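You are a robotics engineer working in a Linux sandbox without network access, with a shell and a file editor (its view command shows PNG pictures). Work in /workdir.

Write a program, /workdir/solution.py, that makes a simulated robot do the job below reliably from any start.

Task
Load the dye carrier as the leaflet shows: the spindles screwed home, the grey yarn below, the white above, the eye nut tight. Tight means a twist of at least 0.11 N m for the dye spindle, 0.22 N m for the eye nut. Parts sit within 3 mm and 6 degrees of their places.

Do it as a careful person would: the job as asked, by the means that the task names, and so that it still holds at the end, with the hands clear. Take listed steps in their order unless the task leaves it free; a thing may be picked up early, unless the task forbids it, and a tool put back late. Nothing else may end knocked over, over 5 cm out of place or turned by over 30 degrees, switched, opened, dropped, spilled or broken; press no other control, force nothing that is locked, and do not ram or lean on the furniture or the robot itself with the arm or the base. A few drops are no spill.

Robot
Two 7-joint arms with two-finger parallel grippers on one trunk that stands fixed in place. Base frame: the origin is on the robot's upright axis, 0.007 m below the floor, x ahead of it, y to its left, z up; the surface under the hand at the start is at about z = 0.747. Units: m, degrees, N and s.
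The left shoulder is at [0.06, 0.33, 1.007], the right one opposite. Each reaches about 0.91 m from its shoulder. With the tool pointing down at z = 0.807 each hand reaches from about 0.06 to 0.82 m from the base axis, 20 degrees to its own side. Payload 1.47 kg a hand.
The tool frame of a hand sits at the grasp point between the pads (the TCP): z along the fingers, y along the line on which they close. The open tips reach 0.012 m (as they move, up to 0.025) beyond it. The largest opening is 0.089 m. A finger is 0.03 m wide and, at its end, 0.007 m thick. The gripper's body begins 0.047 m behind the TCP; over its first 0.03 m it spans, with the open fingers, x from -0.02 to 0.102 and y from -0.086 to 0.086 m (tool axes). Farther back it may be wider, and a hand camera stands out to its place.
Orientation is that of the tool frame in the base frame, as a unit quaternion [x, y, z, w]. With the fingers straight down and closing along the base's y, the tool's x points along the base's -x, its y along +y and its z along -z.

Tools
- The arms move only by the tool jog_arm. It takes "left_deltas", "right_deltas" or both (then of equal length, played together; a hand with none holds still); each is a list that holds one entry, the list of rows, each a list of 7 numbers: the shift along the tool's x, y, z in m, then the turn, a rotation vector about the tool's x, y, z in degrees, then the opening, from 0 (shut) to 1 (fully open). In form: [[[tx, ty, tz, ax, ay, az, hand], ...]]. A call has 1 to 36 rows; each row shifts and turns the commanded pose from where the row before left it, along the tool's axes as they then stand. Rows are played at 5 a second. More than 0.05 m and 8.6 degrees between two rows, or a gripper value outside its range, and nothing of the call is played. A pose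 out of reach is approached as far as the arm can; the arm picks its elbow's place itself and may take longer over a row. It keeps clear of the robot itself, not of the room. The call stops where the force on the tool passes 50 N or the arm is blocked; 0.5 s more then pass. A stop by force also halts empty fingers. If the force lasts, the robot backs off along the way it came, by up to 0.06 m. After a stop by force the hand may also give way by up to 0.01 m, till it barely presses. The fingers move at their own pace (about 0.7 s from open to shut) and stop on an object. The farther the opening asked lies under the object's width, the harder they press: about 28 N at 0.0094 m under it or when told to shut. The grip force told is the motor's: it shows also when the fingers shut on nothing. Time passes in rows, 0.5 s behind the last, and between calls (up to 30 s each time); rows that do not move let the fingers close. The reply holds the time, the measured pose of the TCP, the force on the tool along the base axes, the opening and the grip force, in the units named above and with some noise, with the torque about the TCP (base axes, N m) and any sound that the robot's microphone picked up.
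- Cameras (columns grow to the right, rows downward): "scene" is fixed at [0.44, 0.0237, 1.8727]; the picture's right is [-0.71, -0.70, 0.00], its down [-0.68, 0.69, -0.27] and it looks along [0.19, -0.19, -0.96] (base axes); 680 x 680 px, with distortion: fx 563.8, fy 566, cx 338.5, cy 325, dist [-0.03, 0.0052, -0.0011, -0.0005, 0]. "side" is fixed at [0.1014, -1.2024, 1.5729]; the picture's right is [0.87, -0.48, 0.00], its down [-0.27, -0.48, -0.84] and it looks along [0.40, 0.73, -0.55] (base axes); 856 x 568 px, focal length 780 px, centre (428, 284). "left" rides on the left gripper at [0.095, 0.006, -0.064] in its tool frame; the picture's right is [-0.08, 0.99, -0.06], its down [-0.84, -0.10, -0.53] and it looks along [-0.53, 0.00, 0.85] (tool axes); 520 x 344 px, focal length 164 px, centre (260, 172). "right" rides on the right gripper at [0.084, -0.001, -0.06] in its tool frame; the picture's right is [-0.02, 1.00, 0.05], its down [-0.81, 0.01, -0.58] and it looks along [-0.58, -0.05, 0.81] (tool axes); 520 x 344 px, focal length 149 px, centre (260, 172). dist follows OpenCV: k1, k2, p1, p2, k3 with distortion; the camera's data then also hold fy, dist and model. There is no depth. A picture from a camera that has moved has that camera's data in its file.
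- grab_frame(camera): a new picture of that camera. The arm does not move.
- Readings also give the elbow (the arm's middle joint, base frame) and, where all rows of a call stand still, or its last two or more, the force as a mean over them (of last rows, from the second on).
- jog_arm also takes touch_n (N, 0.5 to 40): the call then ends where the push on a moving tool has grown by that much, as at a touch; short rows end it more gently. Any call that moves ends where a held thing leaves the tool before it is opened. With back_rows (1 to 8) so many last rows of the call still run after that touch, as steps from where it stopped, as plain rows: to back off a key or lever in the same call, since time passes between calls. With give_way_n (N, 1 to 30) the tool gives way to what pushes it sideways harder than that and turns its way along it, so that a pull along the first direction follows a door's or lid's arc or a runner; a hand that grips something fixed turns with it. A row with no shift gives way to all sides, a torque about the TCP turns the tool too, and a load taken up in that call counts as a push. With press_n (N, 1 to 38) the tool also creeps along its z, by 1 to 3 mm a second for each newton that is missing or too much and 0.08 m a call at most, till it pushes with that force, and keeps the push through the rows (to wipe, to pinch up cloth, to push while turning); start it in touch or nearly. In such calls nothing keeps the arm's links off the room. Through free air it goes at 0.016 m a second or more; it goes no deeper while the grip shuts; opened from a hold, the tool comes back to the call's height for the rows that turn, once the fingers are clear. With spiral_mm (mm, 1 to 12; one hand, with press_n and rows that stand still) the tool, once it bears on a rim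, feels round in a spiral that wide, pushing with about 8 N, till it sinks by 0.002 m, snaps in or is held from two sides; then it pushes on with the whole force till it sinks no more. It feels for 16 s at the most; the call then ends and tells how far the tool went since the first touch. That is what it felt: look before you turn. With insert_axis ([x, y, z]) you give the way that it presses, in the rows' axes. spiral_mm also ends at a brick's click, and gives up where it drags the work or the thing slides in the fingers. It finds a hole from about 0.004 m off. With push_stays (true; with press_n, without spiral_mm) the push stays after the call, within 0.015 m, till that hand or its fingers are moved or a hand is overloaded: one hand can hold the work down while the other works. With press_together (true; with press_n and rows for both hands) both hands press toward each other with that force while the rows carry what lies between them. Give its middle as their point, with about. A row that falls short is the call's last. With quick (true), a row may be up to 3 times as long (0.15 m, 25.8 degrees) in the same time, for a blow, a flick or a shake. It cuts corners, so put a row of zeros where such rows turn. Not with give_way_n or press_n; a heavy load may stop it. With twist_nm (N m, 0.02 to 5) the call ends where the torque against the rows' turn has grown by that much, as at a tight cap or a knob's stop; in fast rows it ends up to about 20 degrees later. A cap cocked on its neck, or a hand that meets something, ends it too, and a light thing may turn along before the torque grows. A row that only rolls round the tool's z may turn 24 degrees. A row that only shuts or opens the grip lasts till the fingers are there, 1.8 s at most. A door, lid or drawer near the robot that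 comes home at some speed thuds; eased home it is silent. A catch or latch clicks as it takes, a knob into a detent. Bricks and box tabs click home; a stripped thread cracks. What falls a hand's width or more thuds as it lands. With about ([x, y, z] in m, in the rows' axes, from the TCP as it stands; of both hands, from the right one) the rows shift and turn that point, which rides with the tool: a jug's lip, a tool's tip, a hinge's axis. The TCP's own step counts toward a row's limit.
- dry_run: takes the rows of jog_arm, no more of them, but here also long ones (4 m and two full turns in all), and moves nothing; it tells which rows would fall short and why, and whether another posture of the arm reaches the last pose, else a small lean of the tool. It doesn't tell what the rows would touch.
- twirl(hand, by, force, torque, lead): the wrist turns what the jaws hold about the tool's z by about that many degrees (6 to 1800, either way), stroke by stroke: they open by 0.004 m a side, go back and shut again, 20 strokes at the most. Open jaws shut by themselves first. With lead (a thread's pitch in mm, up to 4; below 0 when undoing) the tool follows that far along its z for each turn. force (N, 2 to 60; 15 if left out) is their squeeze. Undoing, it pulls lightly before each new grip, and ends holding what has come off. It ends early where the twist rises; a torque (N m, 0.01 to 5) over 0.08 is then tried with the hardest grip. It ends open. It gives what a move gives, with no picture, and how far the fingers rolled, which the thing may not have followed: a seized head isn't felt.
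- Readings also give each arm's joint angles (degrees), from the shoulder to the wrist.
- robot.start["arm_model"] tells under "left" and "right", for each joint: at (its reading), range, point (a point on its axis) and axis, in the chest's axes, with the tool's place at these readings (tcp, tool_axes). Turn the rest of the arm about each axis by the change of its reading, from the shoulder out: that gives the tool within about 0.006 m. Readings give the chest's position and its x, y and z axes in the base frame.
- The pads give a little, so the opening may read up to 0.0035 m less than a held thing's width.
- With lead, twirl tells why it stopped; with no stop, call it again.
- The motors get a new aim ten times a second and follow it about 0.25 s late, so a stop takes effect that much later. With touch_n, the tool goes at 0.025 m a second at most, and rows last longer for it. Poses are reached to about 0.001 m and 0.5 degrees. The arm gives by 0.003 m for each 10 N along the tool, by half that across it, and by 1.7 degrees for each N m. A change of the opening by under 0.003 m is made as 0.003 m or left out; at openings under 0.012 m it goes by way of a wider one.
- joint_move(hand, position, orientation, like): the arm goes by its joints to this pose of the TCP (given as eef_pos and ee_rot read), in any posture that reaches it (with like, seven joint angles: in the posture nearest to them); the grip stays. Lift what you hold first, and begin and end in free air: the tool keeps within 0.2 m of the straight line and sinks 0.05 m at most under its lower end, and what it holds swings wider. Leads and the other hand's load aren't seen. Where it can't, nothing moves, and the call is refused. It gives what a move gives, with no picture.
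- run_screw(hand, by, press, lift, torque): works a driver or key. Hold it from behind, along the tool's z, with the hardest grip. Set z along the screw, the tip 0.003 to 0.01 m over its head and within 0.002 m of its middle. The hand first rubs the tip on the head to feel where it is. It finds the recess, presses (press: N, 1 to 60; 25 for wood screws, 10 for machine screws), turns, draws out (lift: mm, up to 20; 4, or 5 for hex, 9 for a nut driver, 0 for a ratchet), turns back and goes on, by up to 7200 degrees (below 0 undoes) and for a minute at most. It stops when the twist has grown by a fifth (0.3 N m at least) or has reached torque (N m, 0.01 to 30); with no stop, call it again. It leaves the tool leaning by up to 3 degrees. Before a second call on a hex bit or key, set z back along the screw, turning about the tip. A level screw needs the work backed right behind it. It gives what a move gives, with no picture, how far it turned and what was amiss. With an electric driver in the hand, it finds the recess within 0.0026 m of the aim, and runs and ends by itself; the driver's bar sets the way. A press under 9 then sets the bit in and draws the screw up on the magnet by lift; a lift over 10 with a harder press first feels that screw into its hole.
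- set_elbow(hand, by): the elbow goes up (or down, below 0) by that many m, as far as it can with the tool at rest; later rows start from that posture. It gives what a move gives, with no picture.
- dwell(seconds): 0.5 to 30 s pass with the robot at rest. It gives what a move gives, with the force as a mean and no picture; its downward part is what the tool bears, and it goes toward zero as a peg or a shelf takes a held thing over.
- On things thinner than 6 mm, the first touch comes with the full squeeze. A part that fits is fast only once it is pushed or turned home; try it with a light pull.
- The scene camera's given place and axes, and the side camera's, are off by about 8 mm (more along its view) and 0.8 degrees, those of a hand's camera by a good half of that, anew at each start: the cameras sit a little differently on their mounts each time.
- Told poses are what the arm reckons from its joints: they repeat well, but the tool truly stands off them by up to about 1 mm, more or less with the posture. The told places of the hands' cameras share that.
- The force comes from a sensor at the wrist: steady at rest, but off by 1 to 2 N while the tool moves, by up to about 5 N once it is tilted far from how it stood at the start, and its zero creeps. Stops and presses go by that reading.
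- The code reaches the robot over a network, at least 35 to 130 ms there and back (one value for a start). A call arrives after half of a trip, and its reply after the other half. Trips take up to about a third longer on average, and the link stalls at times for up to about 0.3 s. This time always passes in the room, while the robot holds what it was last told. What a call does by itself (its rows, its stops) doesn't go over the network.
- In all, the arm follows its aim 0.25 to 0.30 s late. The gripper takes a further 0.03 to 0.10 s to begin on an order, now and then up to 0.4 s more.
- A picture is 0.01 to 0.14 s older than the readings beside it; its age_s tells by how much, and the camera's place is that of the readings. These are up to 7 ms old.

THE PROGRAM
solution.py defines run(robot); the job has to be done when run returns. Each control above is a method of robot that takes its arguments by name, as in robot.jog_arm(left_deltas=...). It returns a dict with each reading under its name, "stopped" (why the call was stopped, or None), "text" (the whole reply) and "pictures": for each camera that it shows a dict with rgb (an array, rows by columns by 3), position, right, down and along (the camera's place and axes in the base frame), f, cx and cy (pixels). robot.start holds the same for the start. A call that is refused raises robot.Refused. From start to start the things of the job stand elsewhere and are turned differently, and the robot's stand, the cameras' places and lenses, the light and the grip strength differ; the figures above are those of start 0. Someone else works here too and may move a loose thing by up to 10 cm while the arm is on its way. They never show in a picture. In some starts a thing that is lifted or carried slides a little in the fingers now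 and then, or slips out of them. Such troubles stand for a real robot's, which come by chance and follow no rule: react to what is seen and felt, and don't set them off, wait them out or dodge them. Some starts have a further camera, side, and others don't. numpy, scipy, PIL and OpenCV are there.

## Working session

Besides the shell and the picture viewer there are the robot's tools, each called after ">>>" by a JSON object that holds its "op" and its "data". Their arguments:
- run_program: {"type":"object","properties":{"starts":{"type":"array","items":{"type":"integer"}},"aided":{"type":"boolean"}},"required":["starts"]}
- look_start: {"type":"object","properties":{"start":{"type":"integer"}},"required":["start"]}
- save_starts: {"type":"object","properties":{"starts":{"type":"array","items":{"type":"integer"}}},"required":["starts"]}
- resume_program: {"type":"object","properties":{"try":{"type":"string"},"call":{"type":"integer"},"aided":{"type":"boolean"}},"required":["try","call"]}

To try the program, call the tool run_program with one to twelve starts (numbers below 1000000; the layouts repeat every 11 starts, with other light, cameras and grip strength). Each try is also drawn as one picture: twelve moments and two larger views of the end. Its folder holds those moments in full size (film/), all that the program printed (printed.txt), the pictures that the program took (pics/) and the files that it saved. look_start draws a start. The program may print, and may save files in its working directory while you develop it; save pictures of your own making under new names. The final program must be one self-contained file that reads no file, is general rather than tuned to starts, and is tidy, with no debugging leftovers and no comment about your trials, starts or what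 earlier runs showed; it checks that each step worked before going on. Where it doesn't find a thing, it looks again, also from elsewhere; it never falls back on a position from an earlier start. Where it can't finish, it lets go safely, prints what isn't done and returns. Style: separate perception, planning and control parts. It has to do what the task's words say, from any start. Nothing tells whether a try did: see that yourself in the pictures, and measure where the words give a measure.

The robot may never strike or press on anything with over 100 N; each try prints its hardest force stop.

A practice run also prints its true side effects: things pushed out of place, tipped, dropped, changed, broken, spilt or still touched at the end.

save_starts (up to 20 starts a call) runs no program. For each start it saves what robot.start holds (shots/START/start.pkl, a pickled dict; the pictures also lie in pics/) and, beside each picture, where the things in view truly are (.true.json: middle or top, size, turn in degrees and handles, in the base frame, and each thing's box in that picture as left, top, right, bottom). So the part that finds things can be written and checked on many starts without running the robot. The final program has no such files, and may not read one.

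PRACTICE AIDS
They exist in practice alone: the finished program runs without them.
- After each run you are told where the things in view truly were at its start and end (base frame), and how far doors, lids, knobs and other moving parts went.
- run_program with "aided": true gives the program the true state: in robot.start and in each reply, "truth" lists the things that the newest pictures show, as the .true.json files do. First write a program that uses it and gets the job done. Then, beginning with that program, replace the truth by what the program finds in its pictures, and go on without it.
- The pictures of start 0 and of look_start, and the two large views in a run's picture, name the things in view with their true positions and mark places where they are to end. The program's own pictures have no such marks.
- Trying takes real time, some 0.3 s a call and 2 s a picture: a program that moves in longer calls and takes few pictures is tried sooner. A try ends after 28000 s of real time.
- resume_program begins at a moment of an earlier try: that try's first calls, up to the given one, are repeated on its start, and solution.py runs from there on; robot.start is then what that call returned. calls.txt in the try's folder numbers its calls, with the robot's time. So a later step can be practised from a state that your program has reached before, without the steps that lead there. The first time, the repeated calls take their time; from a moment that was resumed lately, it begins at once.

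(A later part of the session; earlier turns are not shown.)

View /workdir/v/scenes0.png

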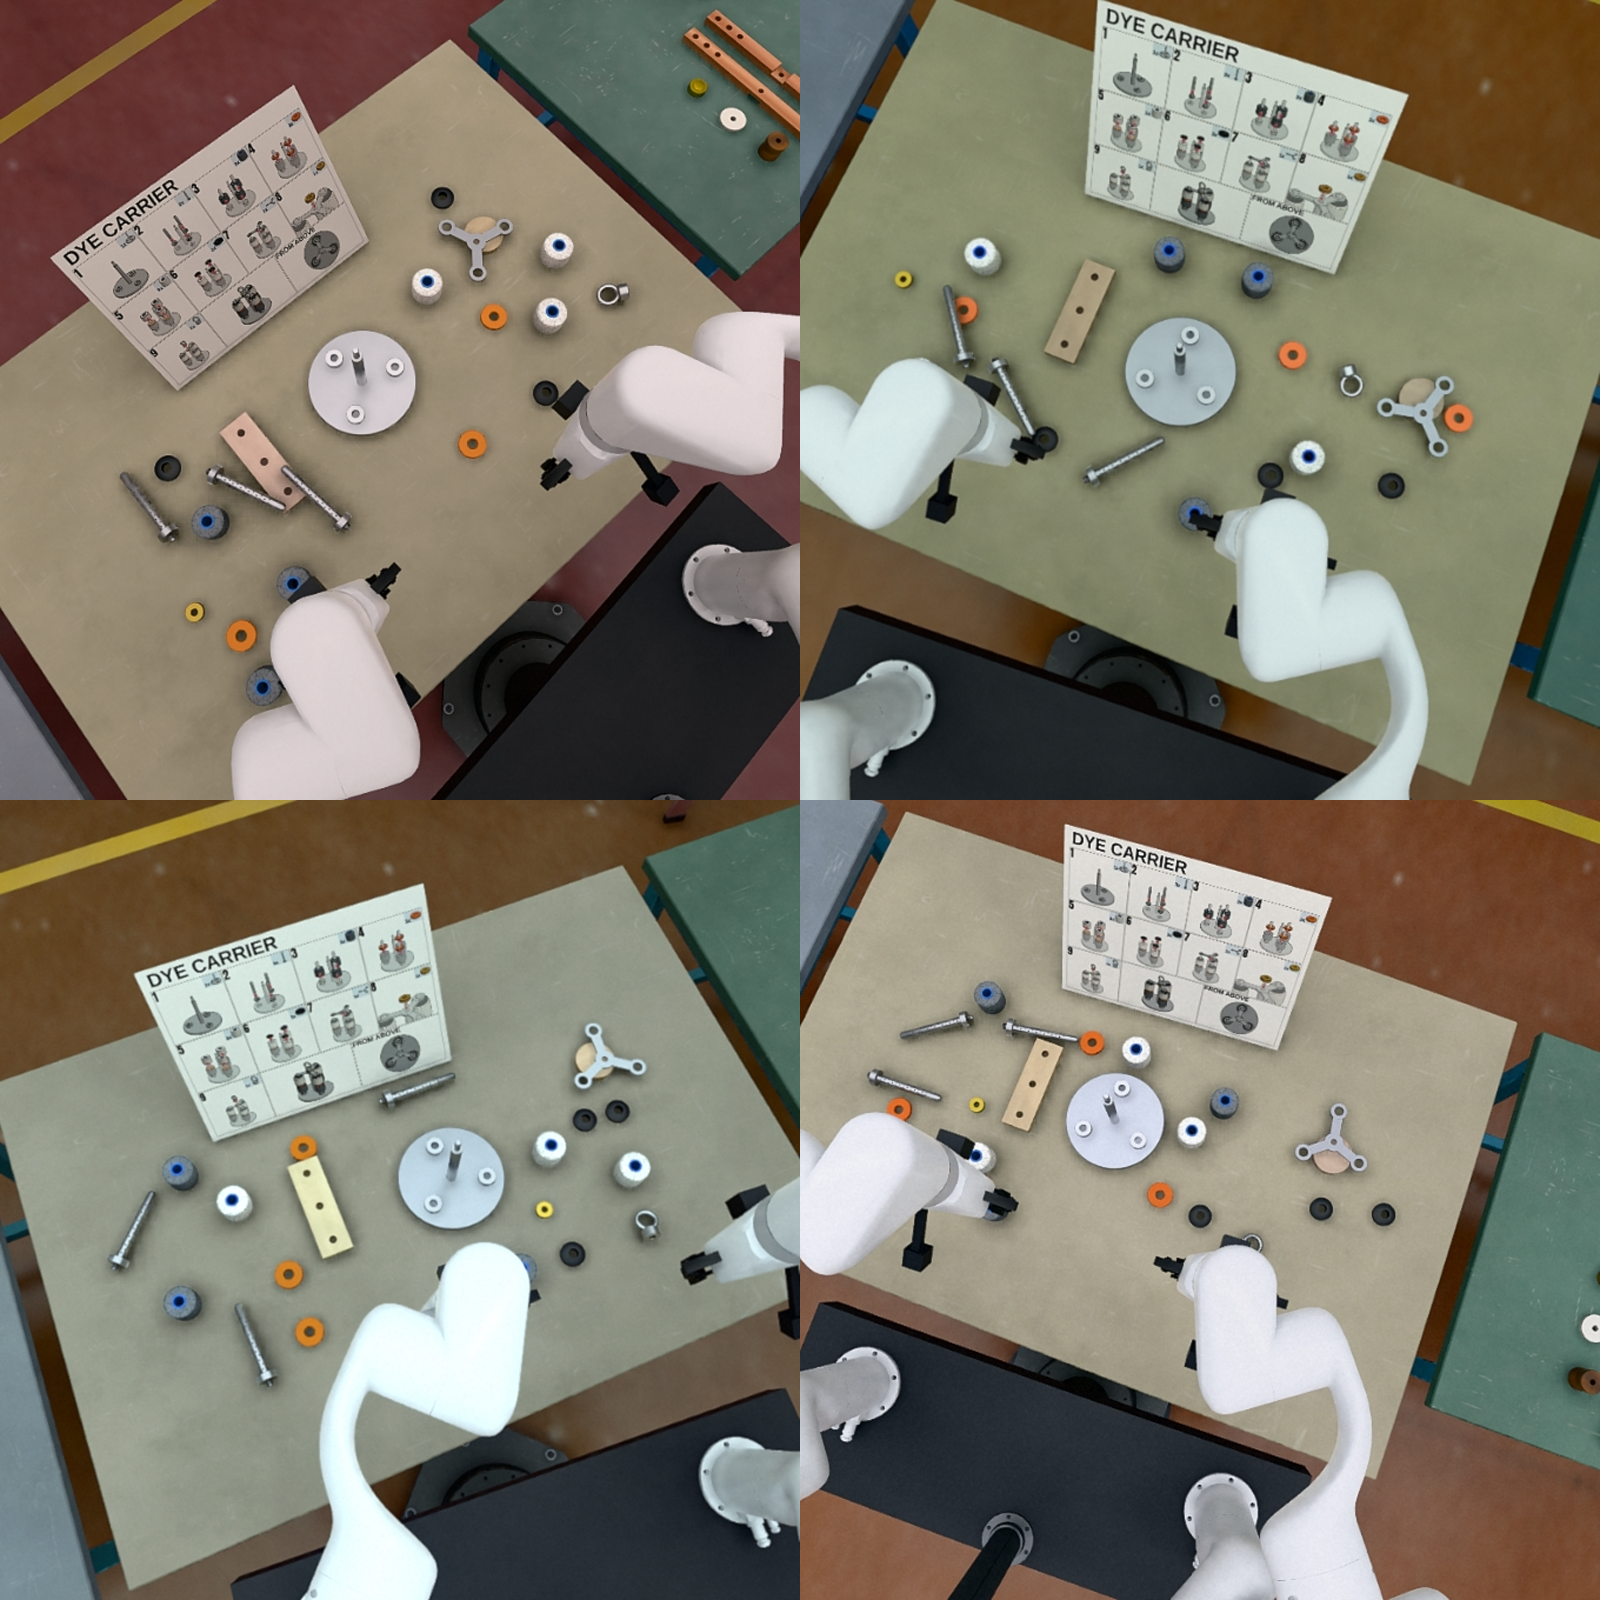

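View /workdir/v/scenes1.png

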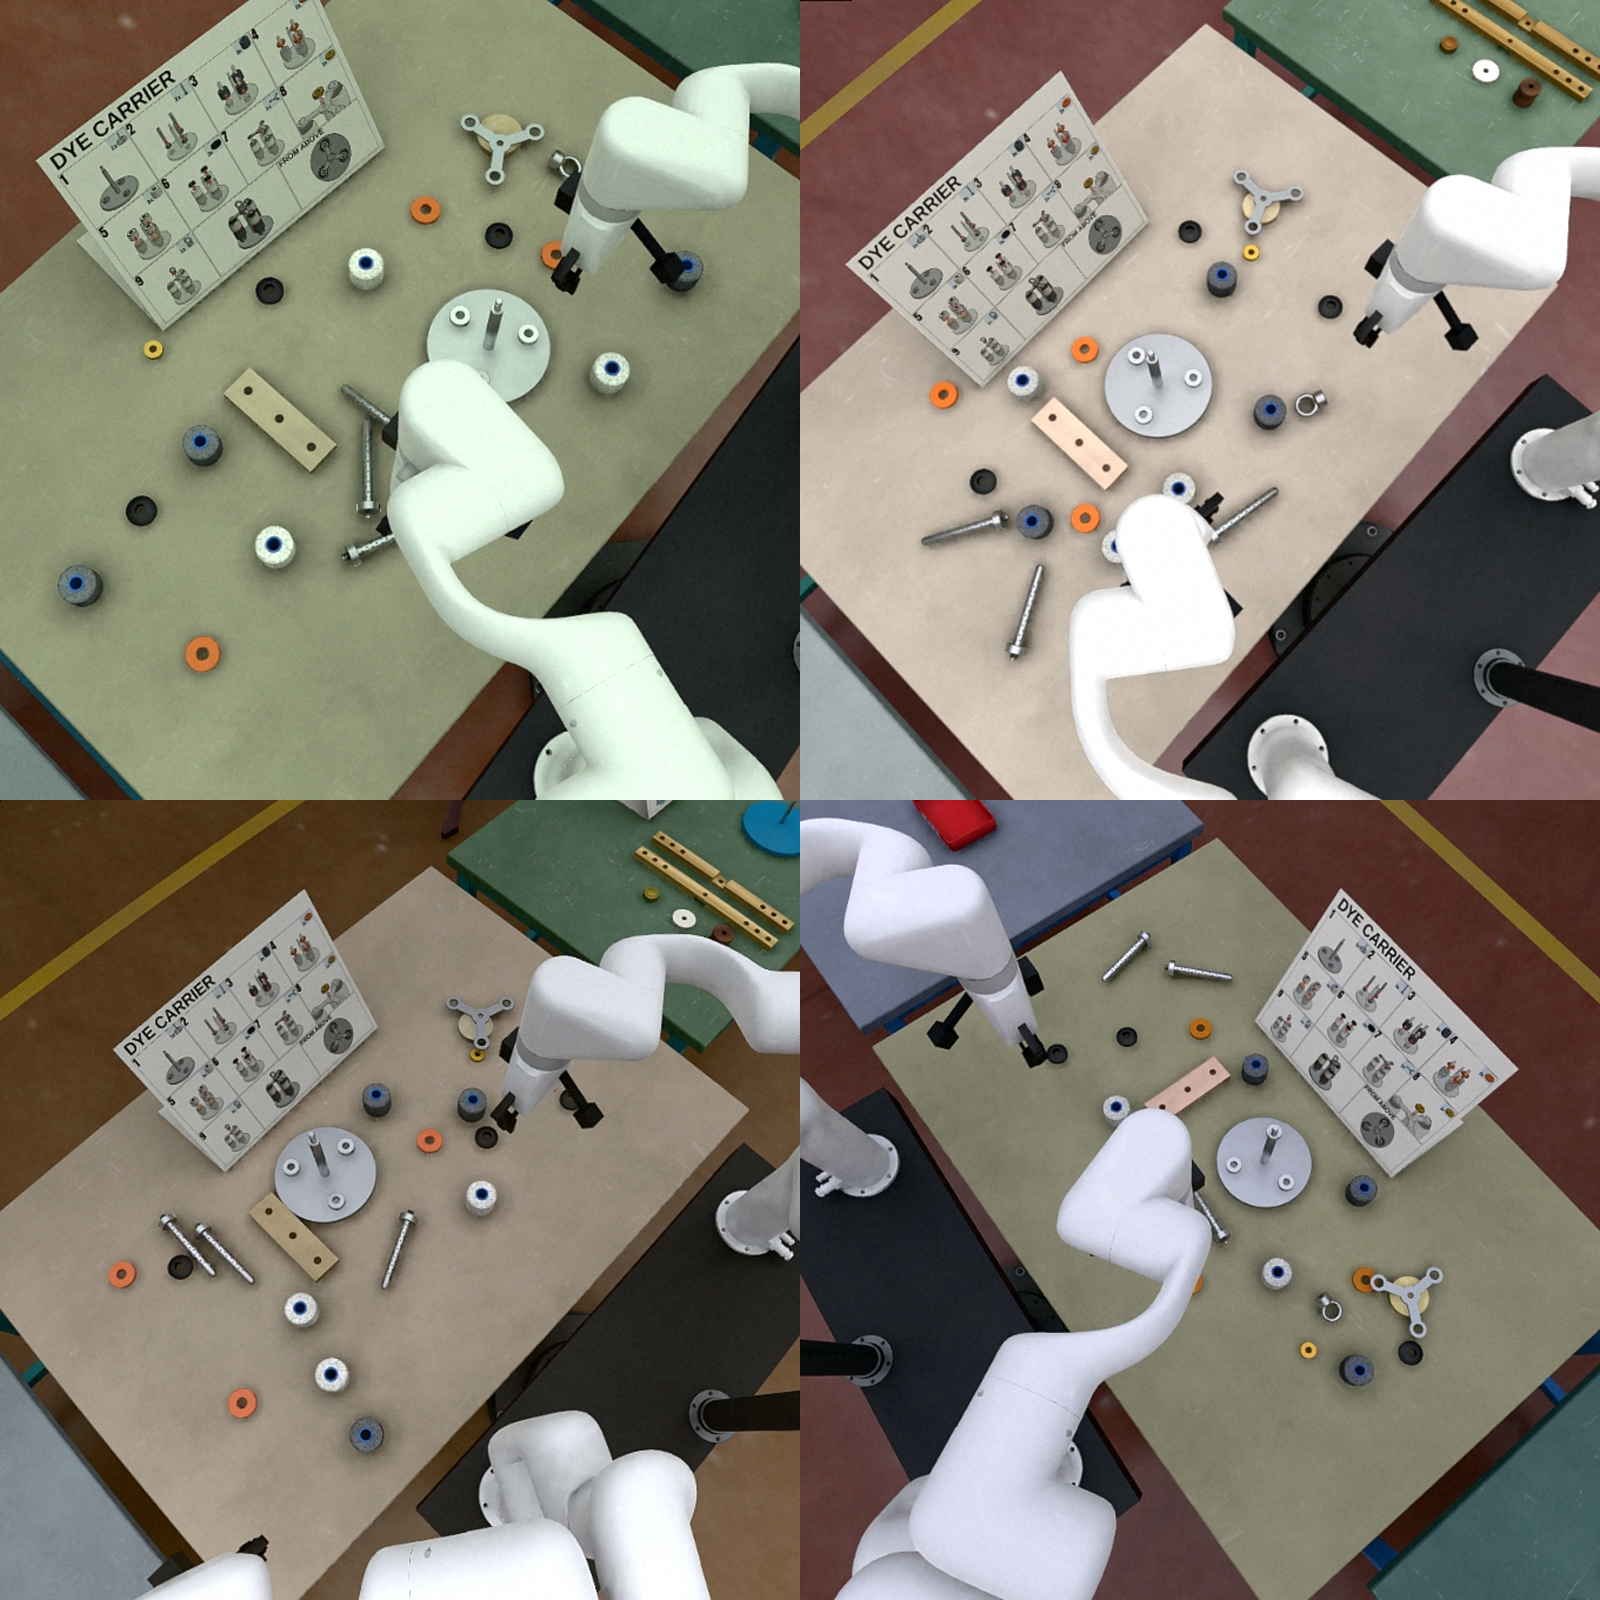

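View /workdir/v/scenes2.png

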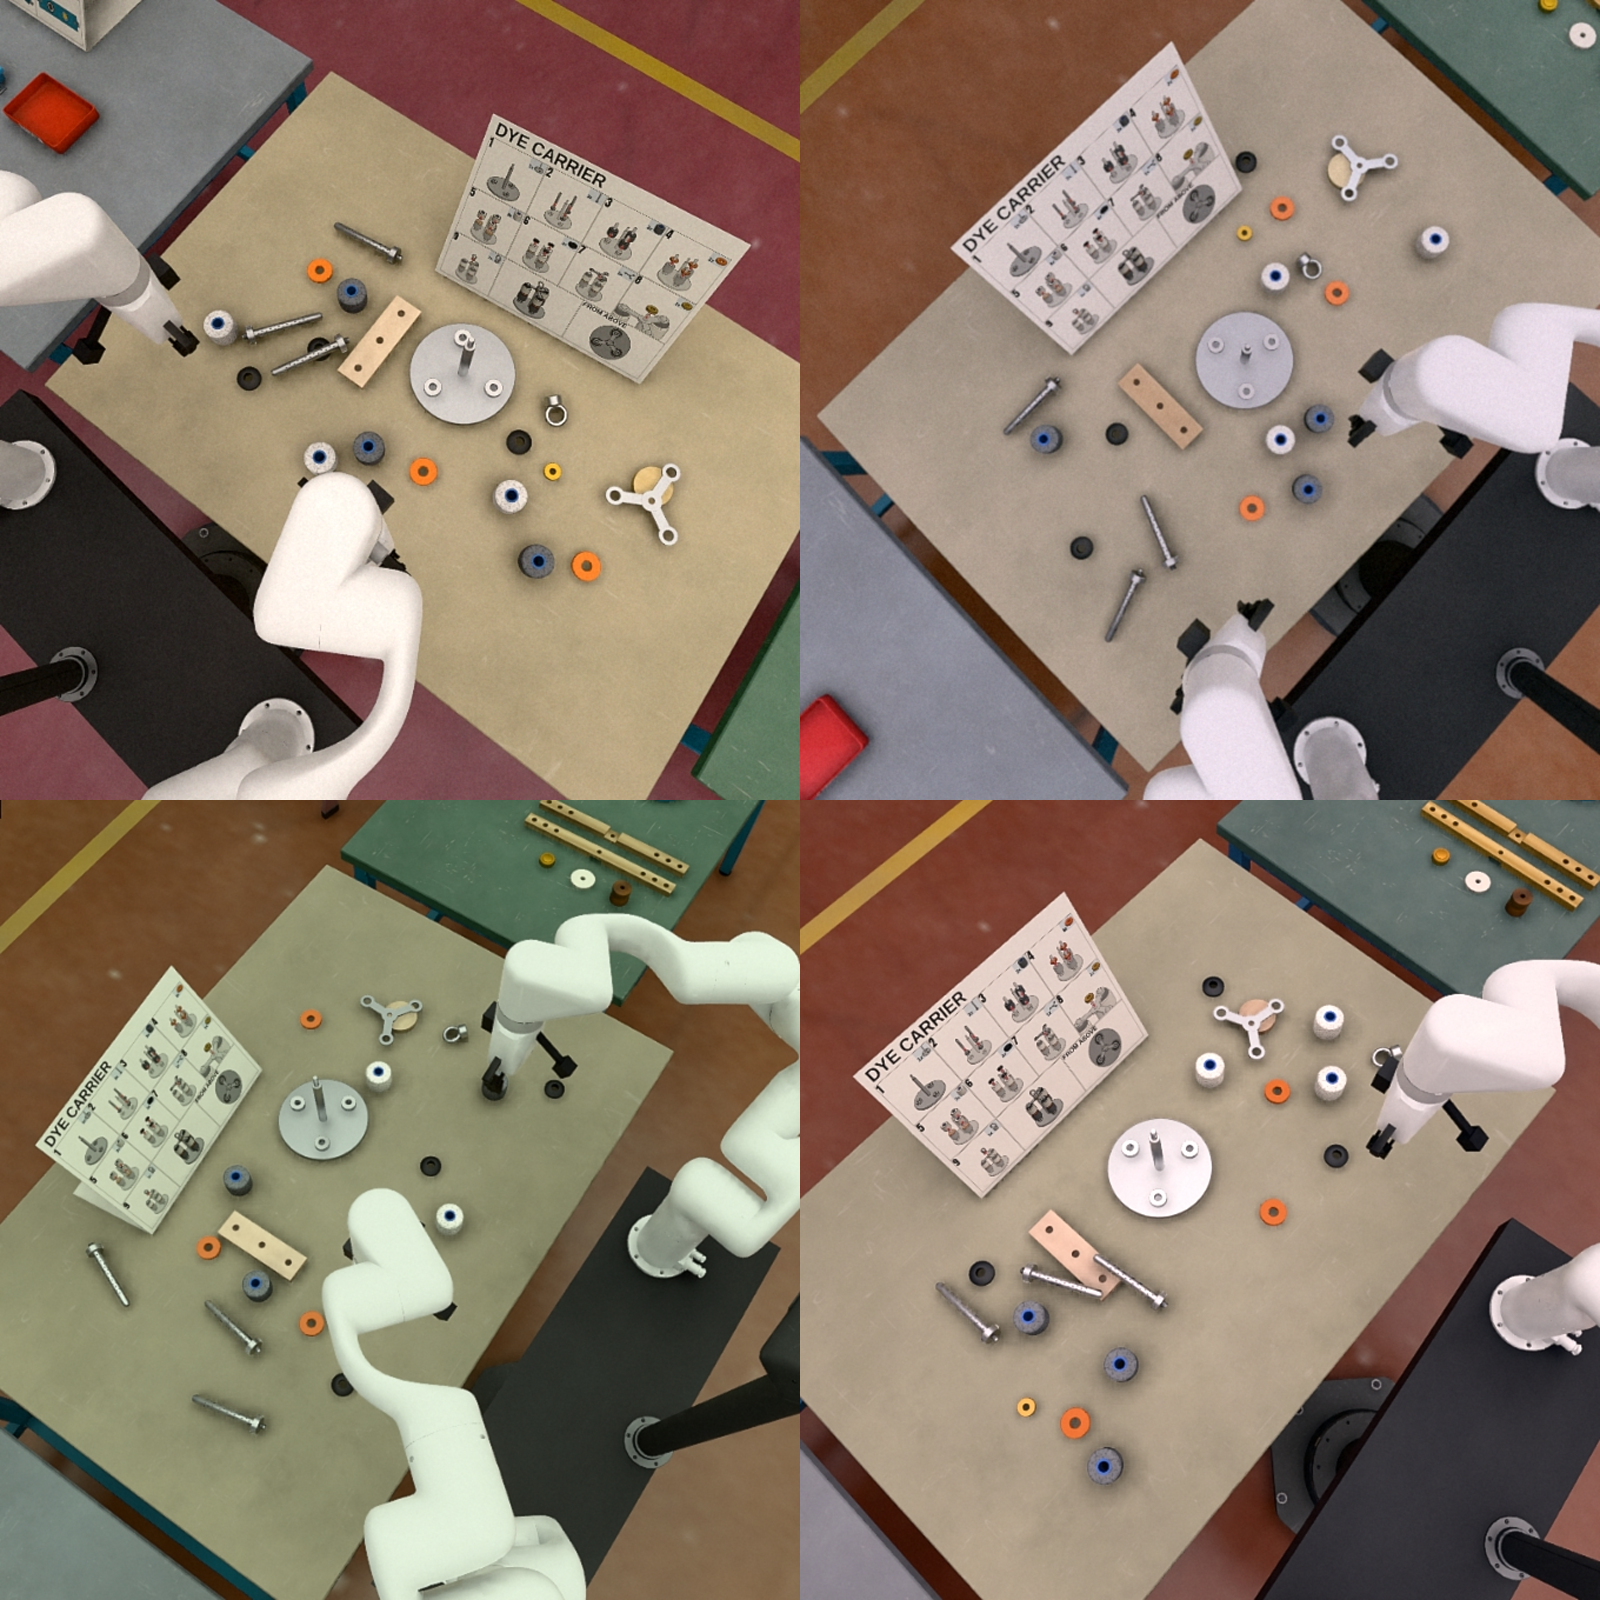

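View /workdir/v/scenes3.png

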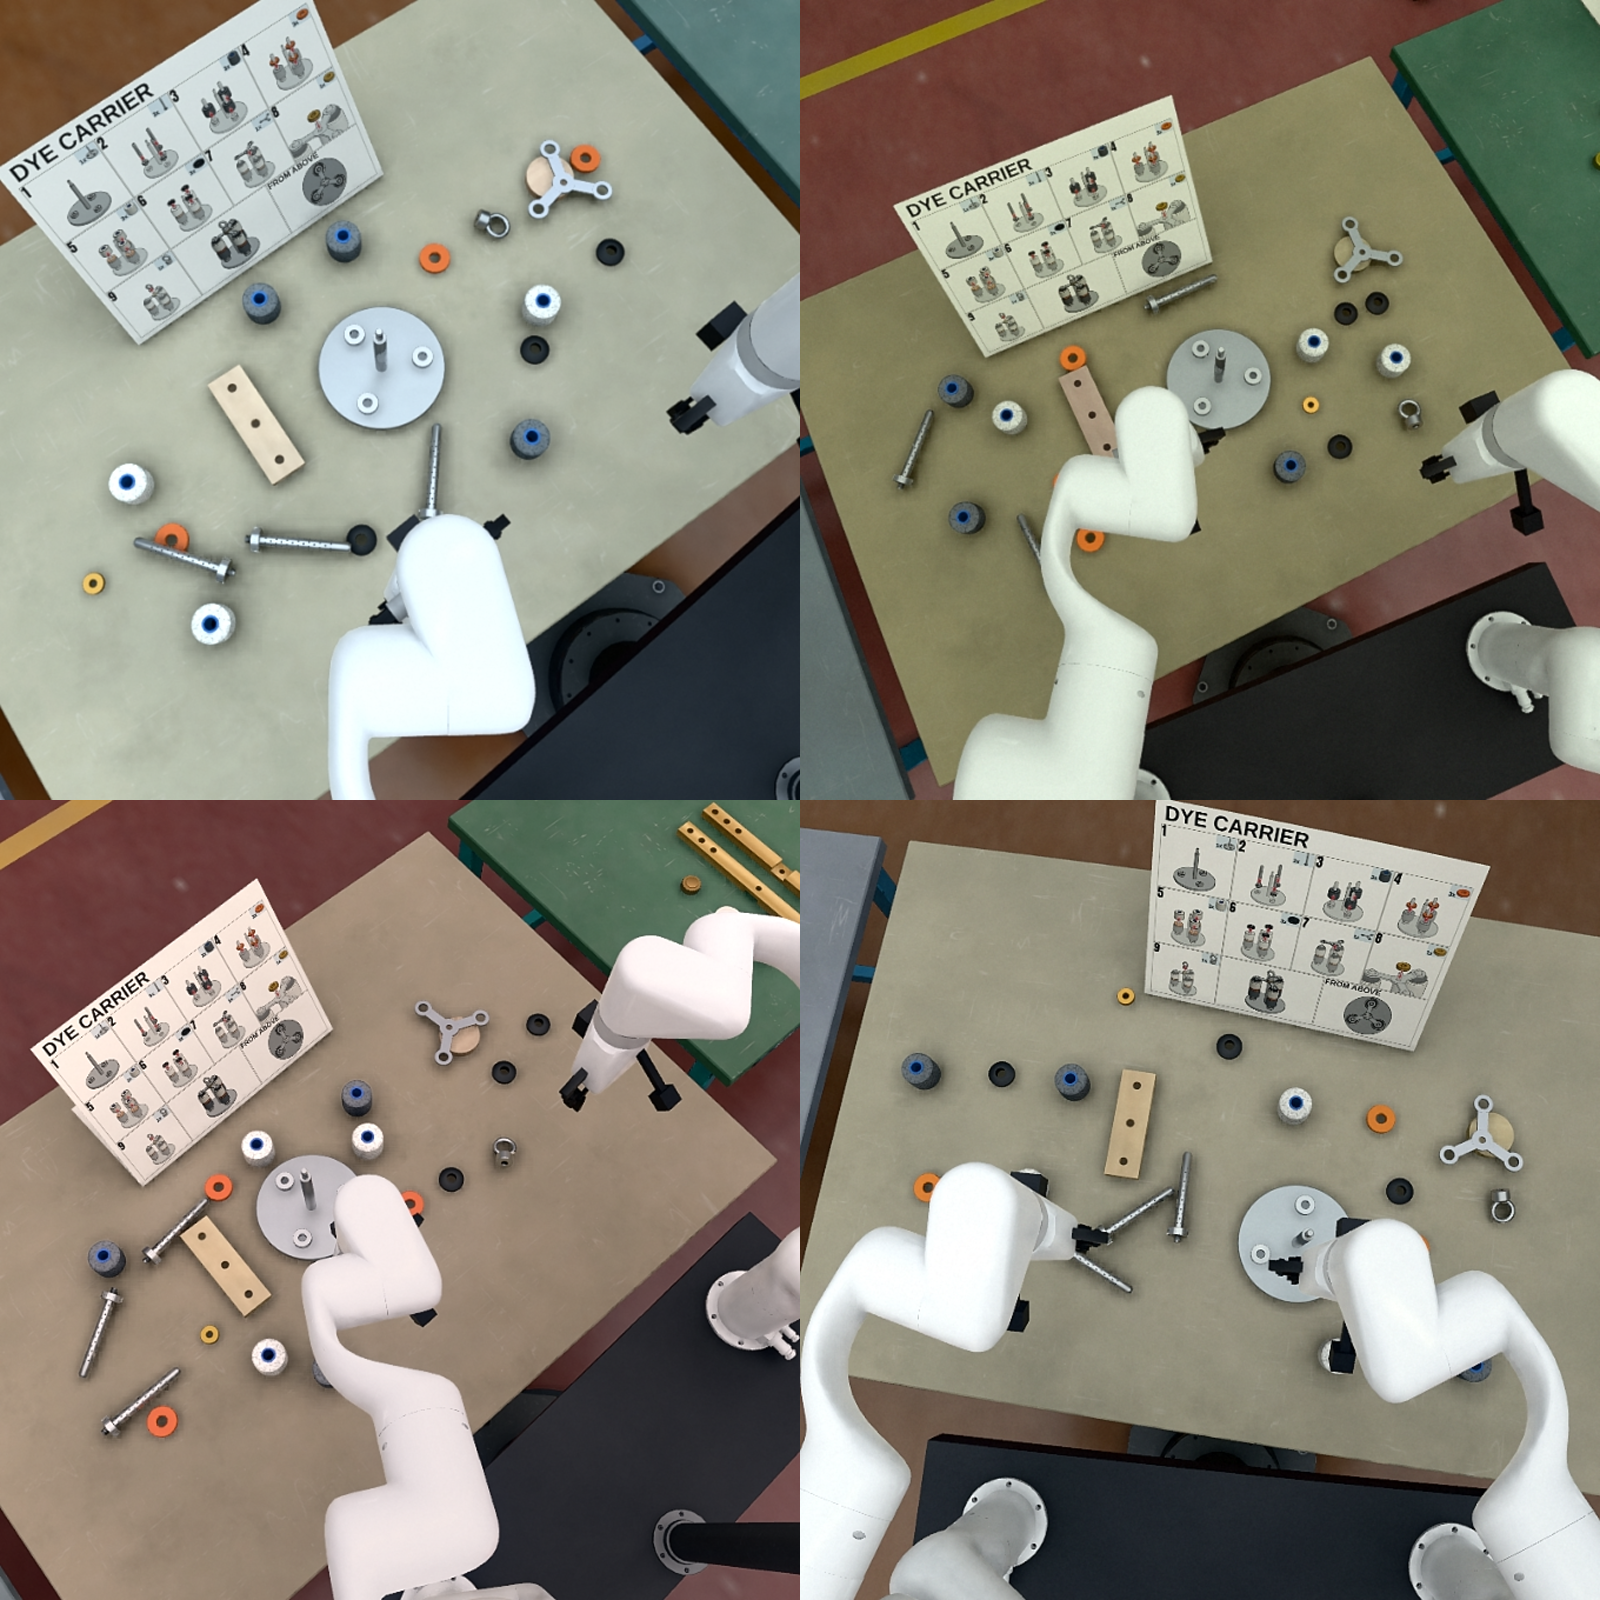

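```bash
cd /workdir && python3 -c "
import cv2, numpy as np
im=cv2.imread('shots/15/pics/000_scene.png')
c=im[0:220,285:595]
cv2.imwrite('v/leaf.png',cv2.resize(c,None,fx=4.5,fy=4.5,interpolation=cv2.INTER_LANCZOS4))
ims=[cv2.imread(f'shots/{i}/pics/000_side.png') for i in range(1,7)]
print([i.shape for i in ims])
ims=[cv2.resize(i,(750,500),interpolation=cv2.INTER_AREA) for i in ims]
cv2.imwrite('v/sides.png',np.vstack([np.hstack(ims[:2]),np.hstack(ims[2:4]),np.hstack(ims[4:])]))
"
```

```text
[(568, 856, 3), (568, 856, 3), (568, 856, 3), (568, 856, 3), (568, 856, 3), (568, 856, 3)]
```

View /workdir/v/leaf.png

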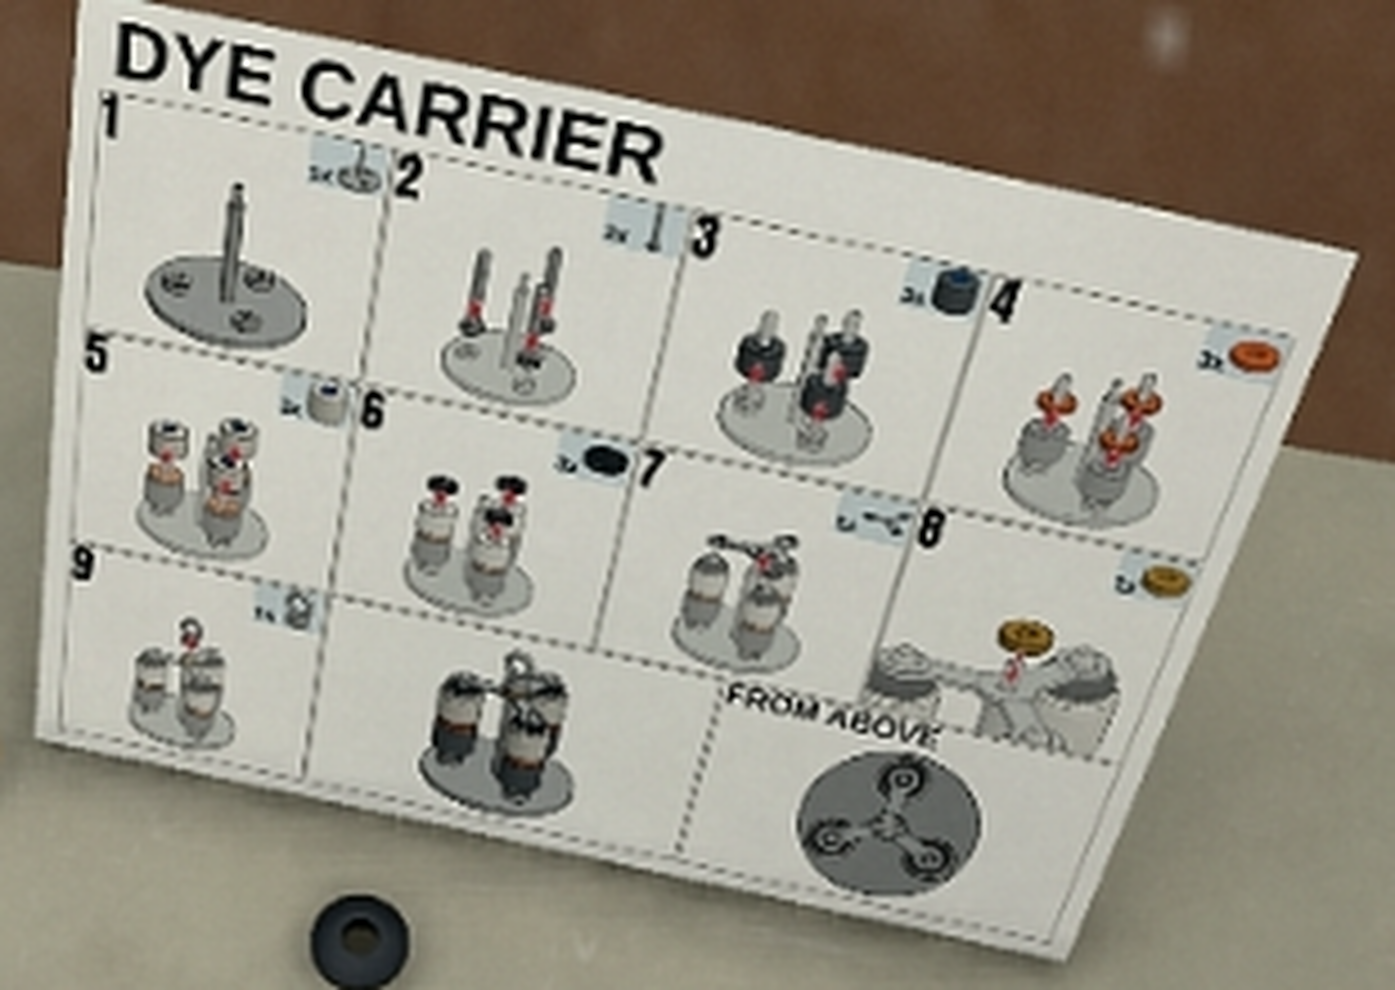

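View /workdir/v/sides.png

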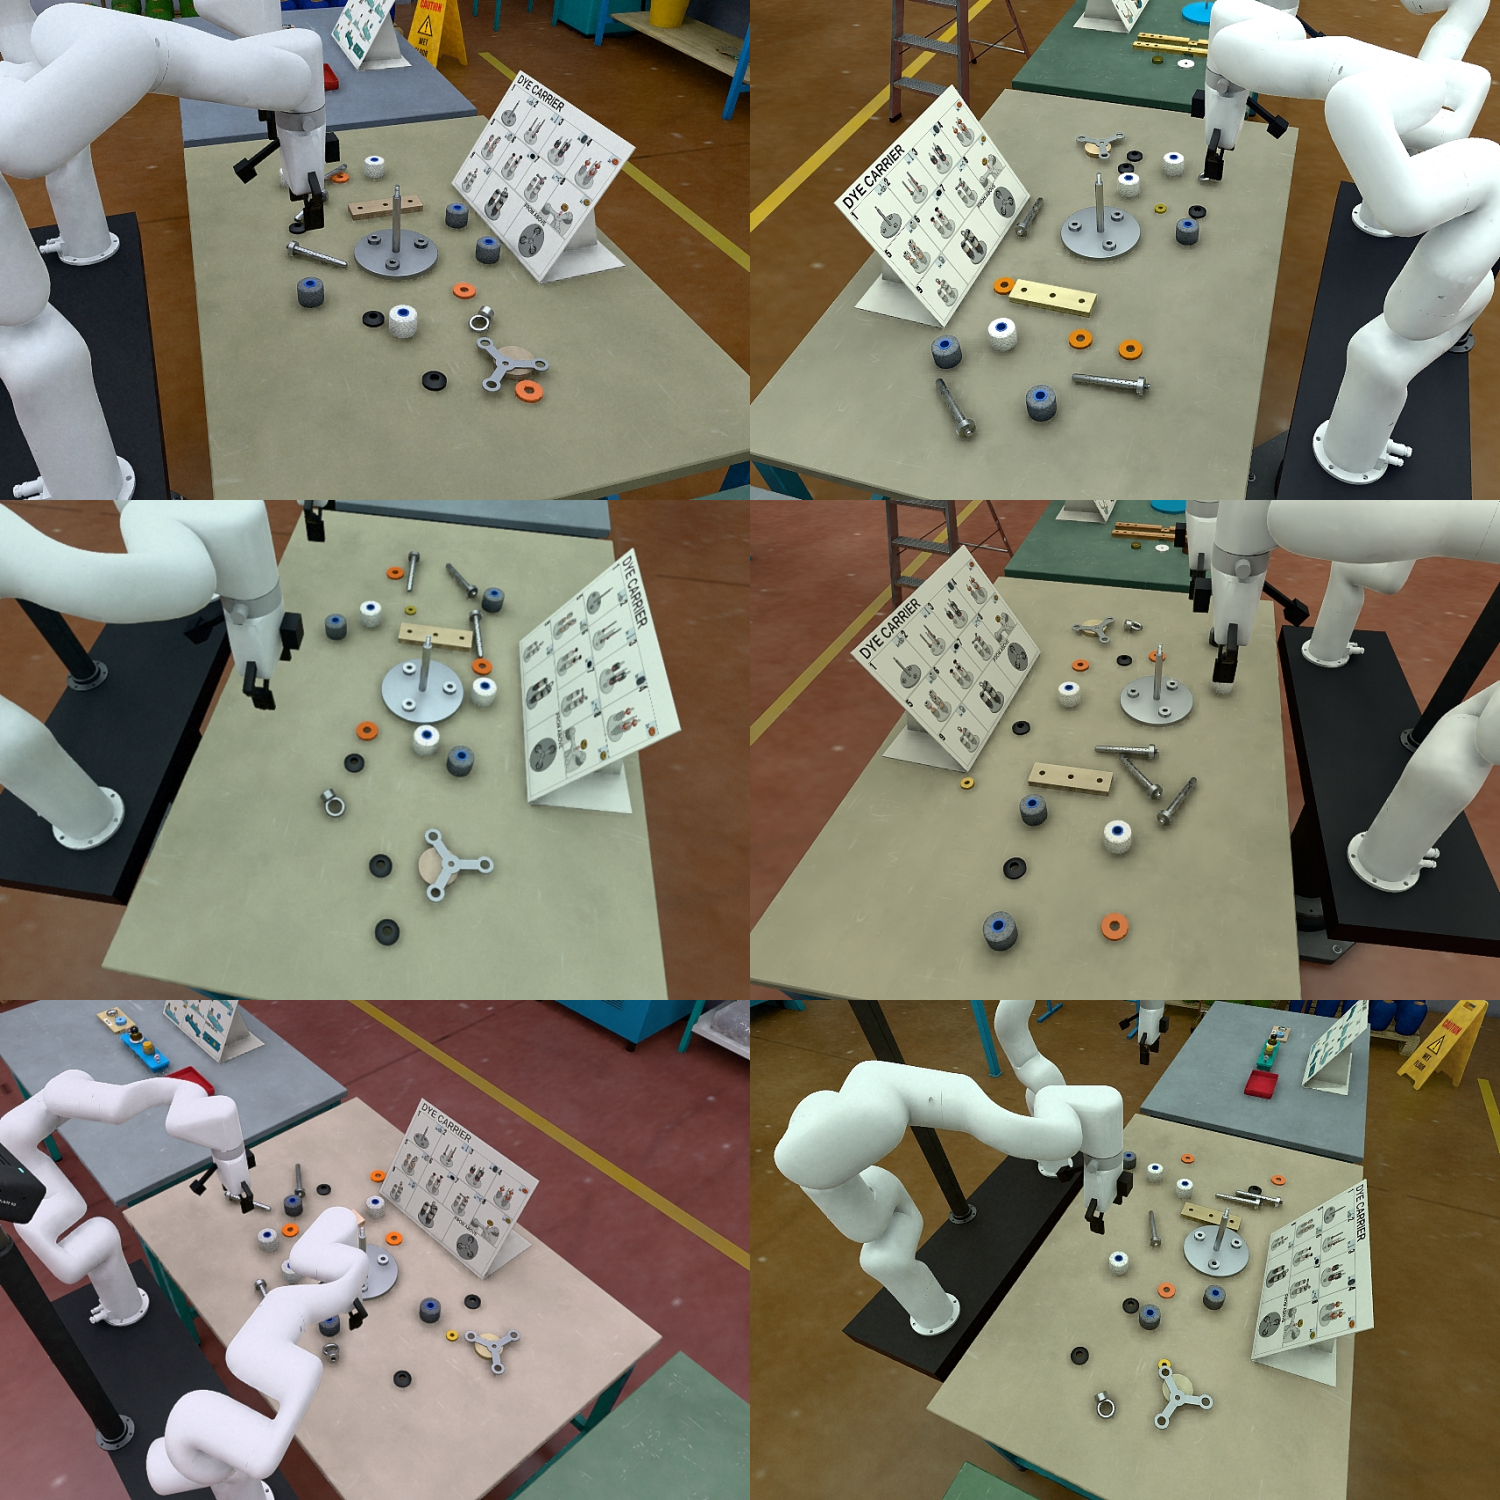

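```bash
cd /workdir && python3 -c "
import json, numpy as np, pickle
for i in range(20):
    seen={}
    for c in ['scene','side','left','right']:
        for t in json.load(open(f'shots/{i}/pics/000_{c}.true.json'))['things']:
            seen[(t['name'],tuple(t['centre']))]=t
    b=[t for t in seen.values() if t['name']=='carrier base'][0]
    c=np.array(b['centre'][:2])
    d=pickle.load(open(f'shots/{i}/start.pkl','rb'))
    L=np.array(d['arm_model']['left']['point'][0][:2]);R=np.array(d['arm_model']['right']['point'][0][:2])
    far=max(min(np.linalg.norm(np.array(t['centre'][:2])-L),np.linalg.norm(np.array(t['centre'][:2])-R)) for t in seen.values())
    print(i,b['centre'][:2],b['size'],b['yaw'],b['foot_top_z'],'dL %.3f dR %.3f far %.3f'%(np.linalg.norm(c-L),np.linalg.norm(c-R),far),len(seen),set(t['name'] for t in seen.values())-{'carrier base','dye spindle','grey trial package','white trial package','package spacer','sealing cone','star plate','thick washer'},d['chest position'],L,list(d['pictures'])[3:],d['pictures']['left']['f'],d['pictures']['right']['f'])
"; pip list 2>/dev/null | head -50; free -g
```

```text
0 [0.716, -0.155] [0.188, 0.188, 0.179] 36.0 [0.747, 0.925] dL 0.816 dR 0.679 far 0.828 16 set() [-0.0, 0.0, 1.007] [0.06 0.33] ['side'] 164.0 149.3
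1 [0.679, 0.078] [0.179, 0.179, 0.17] -87.0 [0.747, 0.917] dL 0.668 dR 0.741 far 0.863 16 set() [-0.0001, 0.0001, 1.0069] [0.06 0.33] ['side'] 164.1 138.9
2 [0.668, -0.059] [0.186, 0.186, 0.177] 40.0 [0.741, 0.917] dL 0.722 dR 0.666 far 0.832 16 set() [-0.0, -0.0001, 1.0069] [0.06 0.33] ['side'] 146.7 154.3
3 [0.65, 0.069] [0.182, 0.182, 0.172] -84.0 [0.735, 0.908] dL 0.645 dR 0.712 far 0.767 16 set() [-0.0, -0.0001, 1.0069] [0.06 0.33] ['side'] 135.2 143.7
4 [0.511, -0.063] [0.18, 0.18, 0.171] -97.0 [0.749, 0.919] dL 0.598 dR 0.524 far 0.831 16 set() [0.0002, 0.0001, 1.0069] [0.06 0.33] ['side'] 139.0 163.6
5 [0.643, 0.049] [0.195, 0.195, 0.185] -97.0 [0.738, 0.923] dL 0.647 dR 0.695 far 0.845 16 set() [-0.0, 0.0, 1.0069] [0.06 0.33] ['side'] 142.4 139.1
6 [0.698, 0.161] [0.194, 0.194, 0.184] -173.0 [0.74, 0.925] dL 0.660 dR 0.805 far 0.797 16 set() [0.0, -0.0, 1.0071] [0.06 0.33] ['side'] 156.6 136.3
7 [0.688, -0.105] [0.183, 0.183, 0.174] 65.0 [0.747, 0.92] dL 0.764 dR 0.667 far 0.776 16 set() [0.0001, -0.0001, 1.0069] [0.06 0.33] ['side'] 160.5 153.2
8 [0.746, -0.149] [0.2, 0.2, 0.19] 71.0 [0.734, 0.924] dL 0.837 dR 0.709 far 0.786 16 set() [-0.0001, 0.0001, 1.0071] [0.06 0.33] ['side'] 152.4 135.8
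9 [0.637, -0.085] [0.18, 0.18, 0.171] -75.0 [0.73, 0.901] dL 0.711 dR 0.627 far 0.833 16 set() [0.0001, -0.0001, 1.0071] [0.06 0.33] ['side'] 149.0 165.8
10 [0.741, -0.17] [0.179, 0.179, 0.17] -84.0 [0.743, 0.913] dL 0.845 dR 0.700 far 0.848 16 set() [0.0001, 0.0001, 1.007] [0.06 0.33] ['side'] 151.6 164.1
11 [0.716, -0.155] [0.188, 0.188, 0.179] 36.0 [0.747, 0.925] dL 0.816 dR 0.679 far 0.828 16 set() [-0.0001, 0.0001, 1.0069] [0.06 0.33] ['side'] 139.4 150.7
12 [0.679, 0.078] [0.179, 0.179, 0.17] -87.0 [0.747, 0.917] dL 0.668 dR 0.741 far 0.863 16 set() [0.0002, 0.0001, 1.0072] [0.06 0.33] ['side'] 143.2 153.9
13 [0.668, -0.059] [0.186, 0.186, 0.177] 40.0 [0.741, 0.917] dL 0.722 dR 0.666 far 0.833 16 set() [0.0, 0.0, 1.007] [0.06 0.33] ['side'] 139.7 153.2
14 [0.65, 0.069] [0.182, 0.182, 0.172] -84.0 [0.735, 0.908] dL 0.645 dR 0.712 far 0.767 16 set() [-0.0001, -0.0, 1.0069] [0.06 0.33] ['side'] 161.4 142.9
15 [0.511, -0.063] [0.18, 0.18, 0.171] -97.0 [0.749, 0.919] dL 0.598 dR 0.524 far 0.830 16 set() [0.0, -0.0001, 1.0071] [0.06 0.33] ['side'] 150.3 143.3
16 [0.643, 0.049] [0.195, 0.195, 0.185] -97.0 [0.738, 0.923] dL 0.647 dR 0.695 far 0.845 16 set() [-0.0, -0.0002, 1.007] [0.06 0.33] ['side'] 158.6 162.6
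17 [0.698, 0.161] [0.194, 0.194, 0.184] -173.0 [0.74, 0.925] dL 0.660 dR 0.805 far 0.797 16 set() [0.0002, -0.0001, 1.007] [0.06 0.33] ['side'] 157.4 146.5
18 [0.688, -0.105] [0.183, 0.183, 0.174] 65.0 [0.747, 0.92] dL 0.764 dR 0.667 far 0.776 16 set() [-0.0, 0.0, 1.0069] [0.06 0.33] ['side'] 141.0 149.0
19 [0.746, -0.149] [0.2, 0.2, 0.19] 71.0 [0.734, 0.924] dL 0.837 dR 0.709 far 0.786 16 set() [0.0001, -0.0, 1.007] [0.06 0.33] ['side'] 141.0 146.0
               total        used        free      shared  buff/cache   available
Mem:               3           0           3           0           0           3
Swap:              0           0           0
```

>>> {"op": "look_start", "data": {"start": 4}}

```text
time: 0.0
left_eef_pos: [0.4057, 0.2223, 1.1004]
left_ee_rot: [0.0, 1.0, 0.0, 0.0]
left_wrist_force: [0.0, 0.0, 0.0]
left_wrist_torque: [0.0, 0.0, 0.0]
left_width: 0.0888
left_grip_force: 0.1
left_joint angles: [36.3, -23.1, -14.9, 116.8, -5.8, 85.6, -157.0]
left_elbow: [0.0131, 0.3811, 1.2961]
right_eef_pos: [0.4427, -0.1341, 1.0313]
right_ee_rot: [0.0, 1.0, 0.0, 0.0]
right_wrist_force: [0.0, 0.0, 0.0]
right_wrist_torque: [0.0, 0.0, 0.0]
right_width: 0.0888
right_grip_force: 0.1
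right_joint angles: [54.8, -10.5, -25.4, 116.4, -4.7, 73.1, -148.9]
right_elbow: [0.075, -0.3482, 1.304]
chest position: [0.0002, 0.0001, 1.0069]
chest axes: [[1.0, 0.0, 0.0], [0.0, 1.0, 0.0], [0.0, 0.0, 1.0]]
pictures: runs/002_start4/pics/000_scene.png, runs/002_start4/pics/000_right.png, runs/002_start4/pics/000_left.png, runs/002_start4/pics/000_side.png
```

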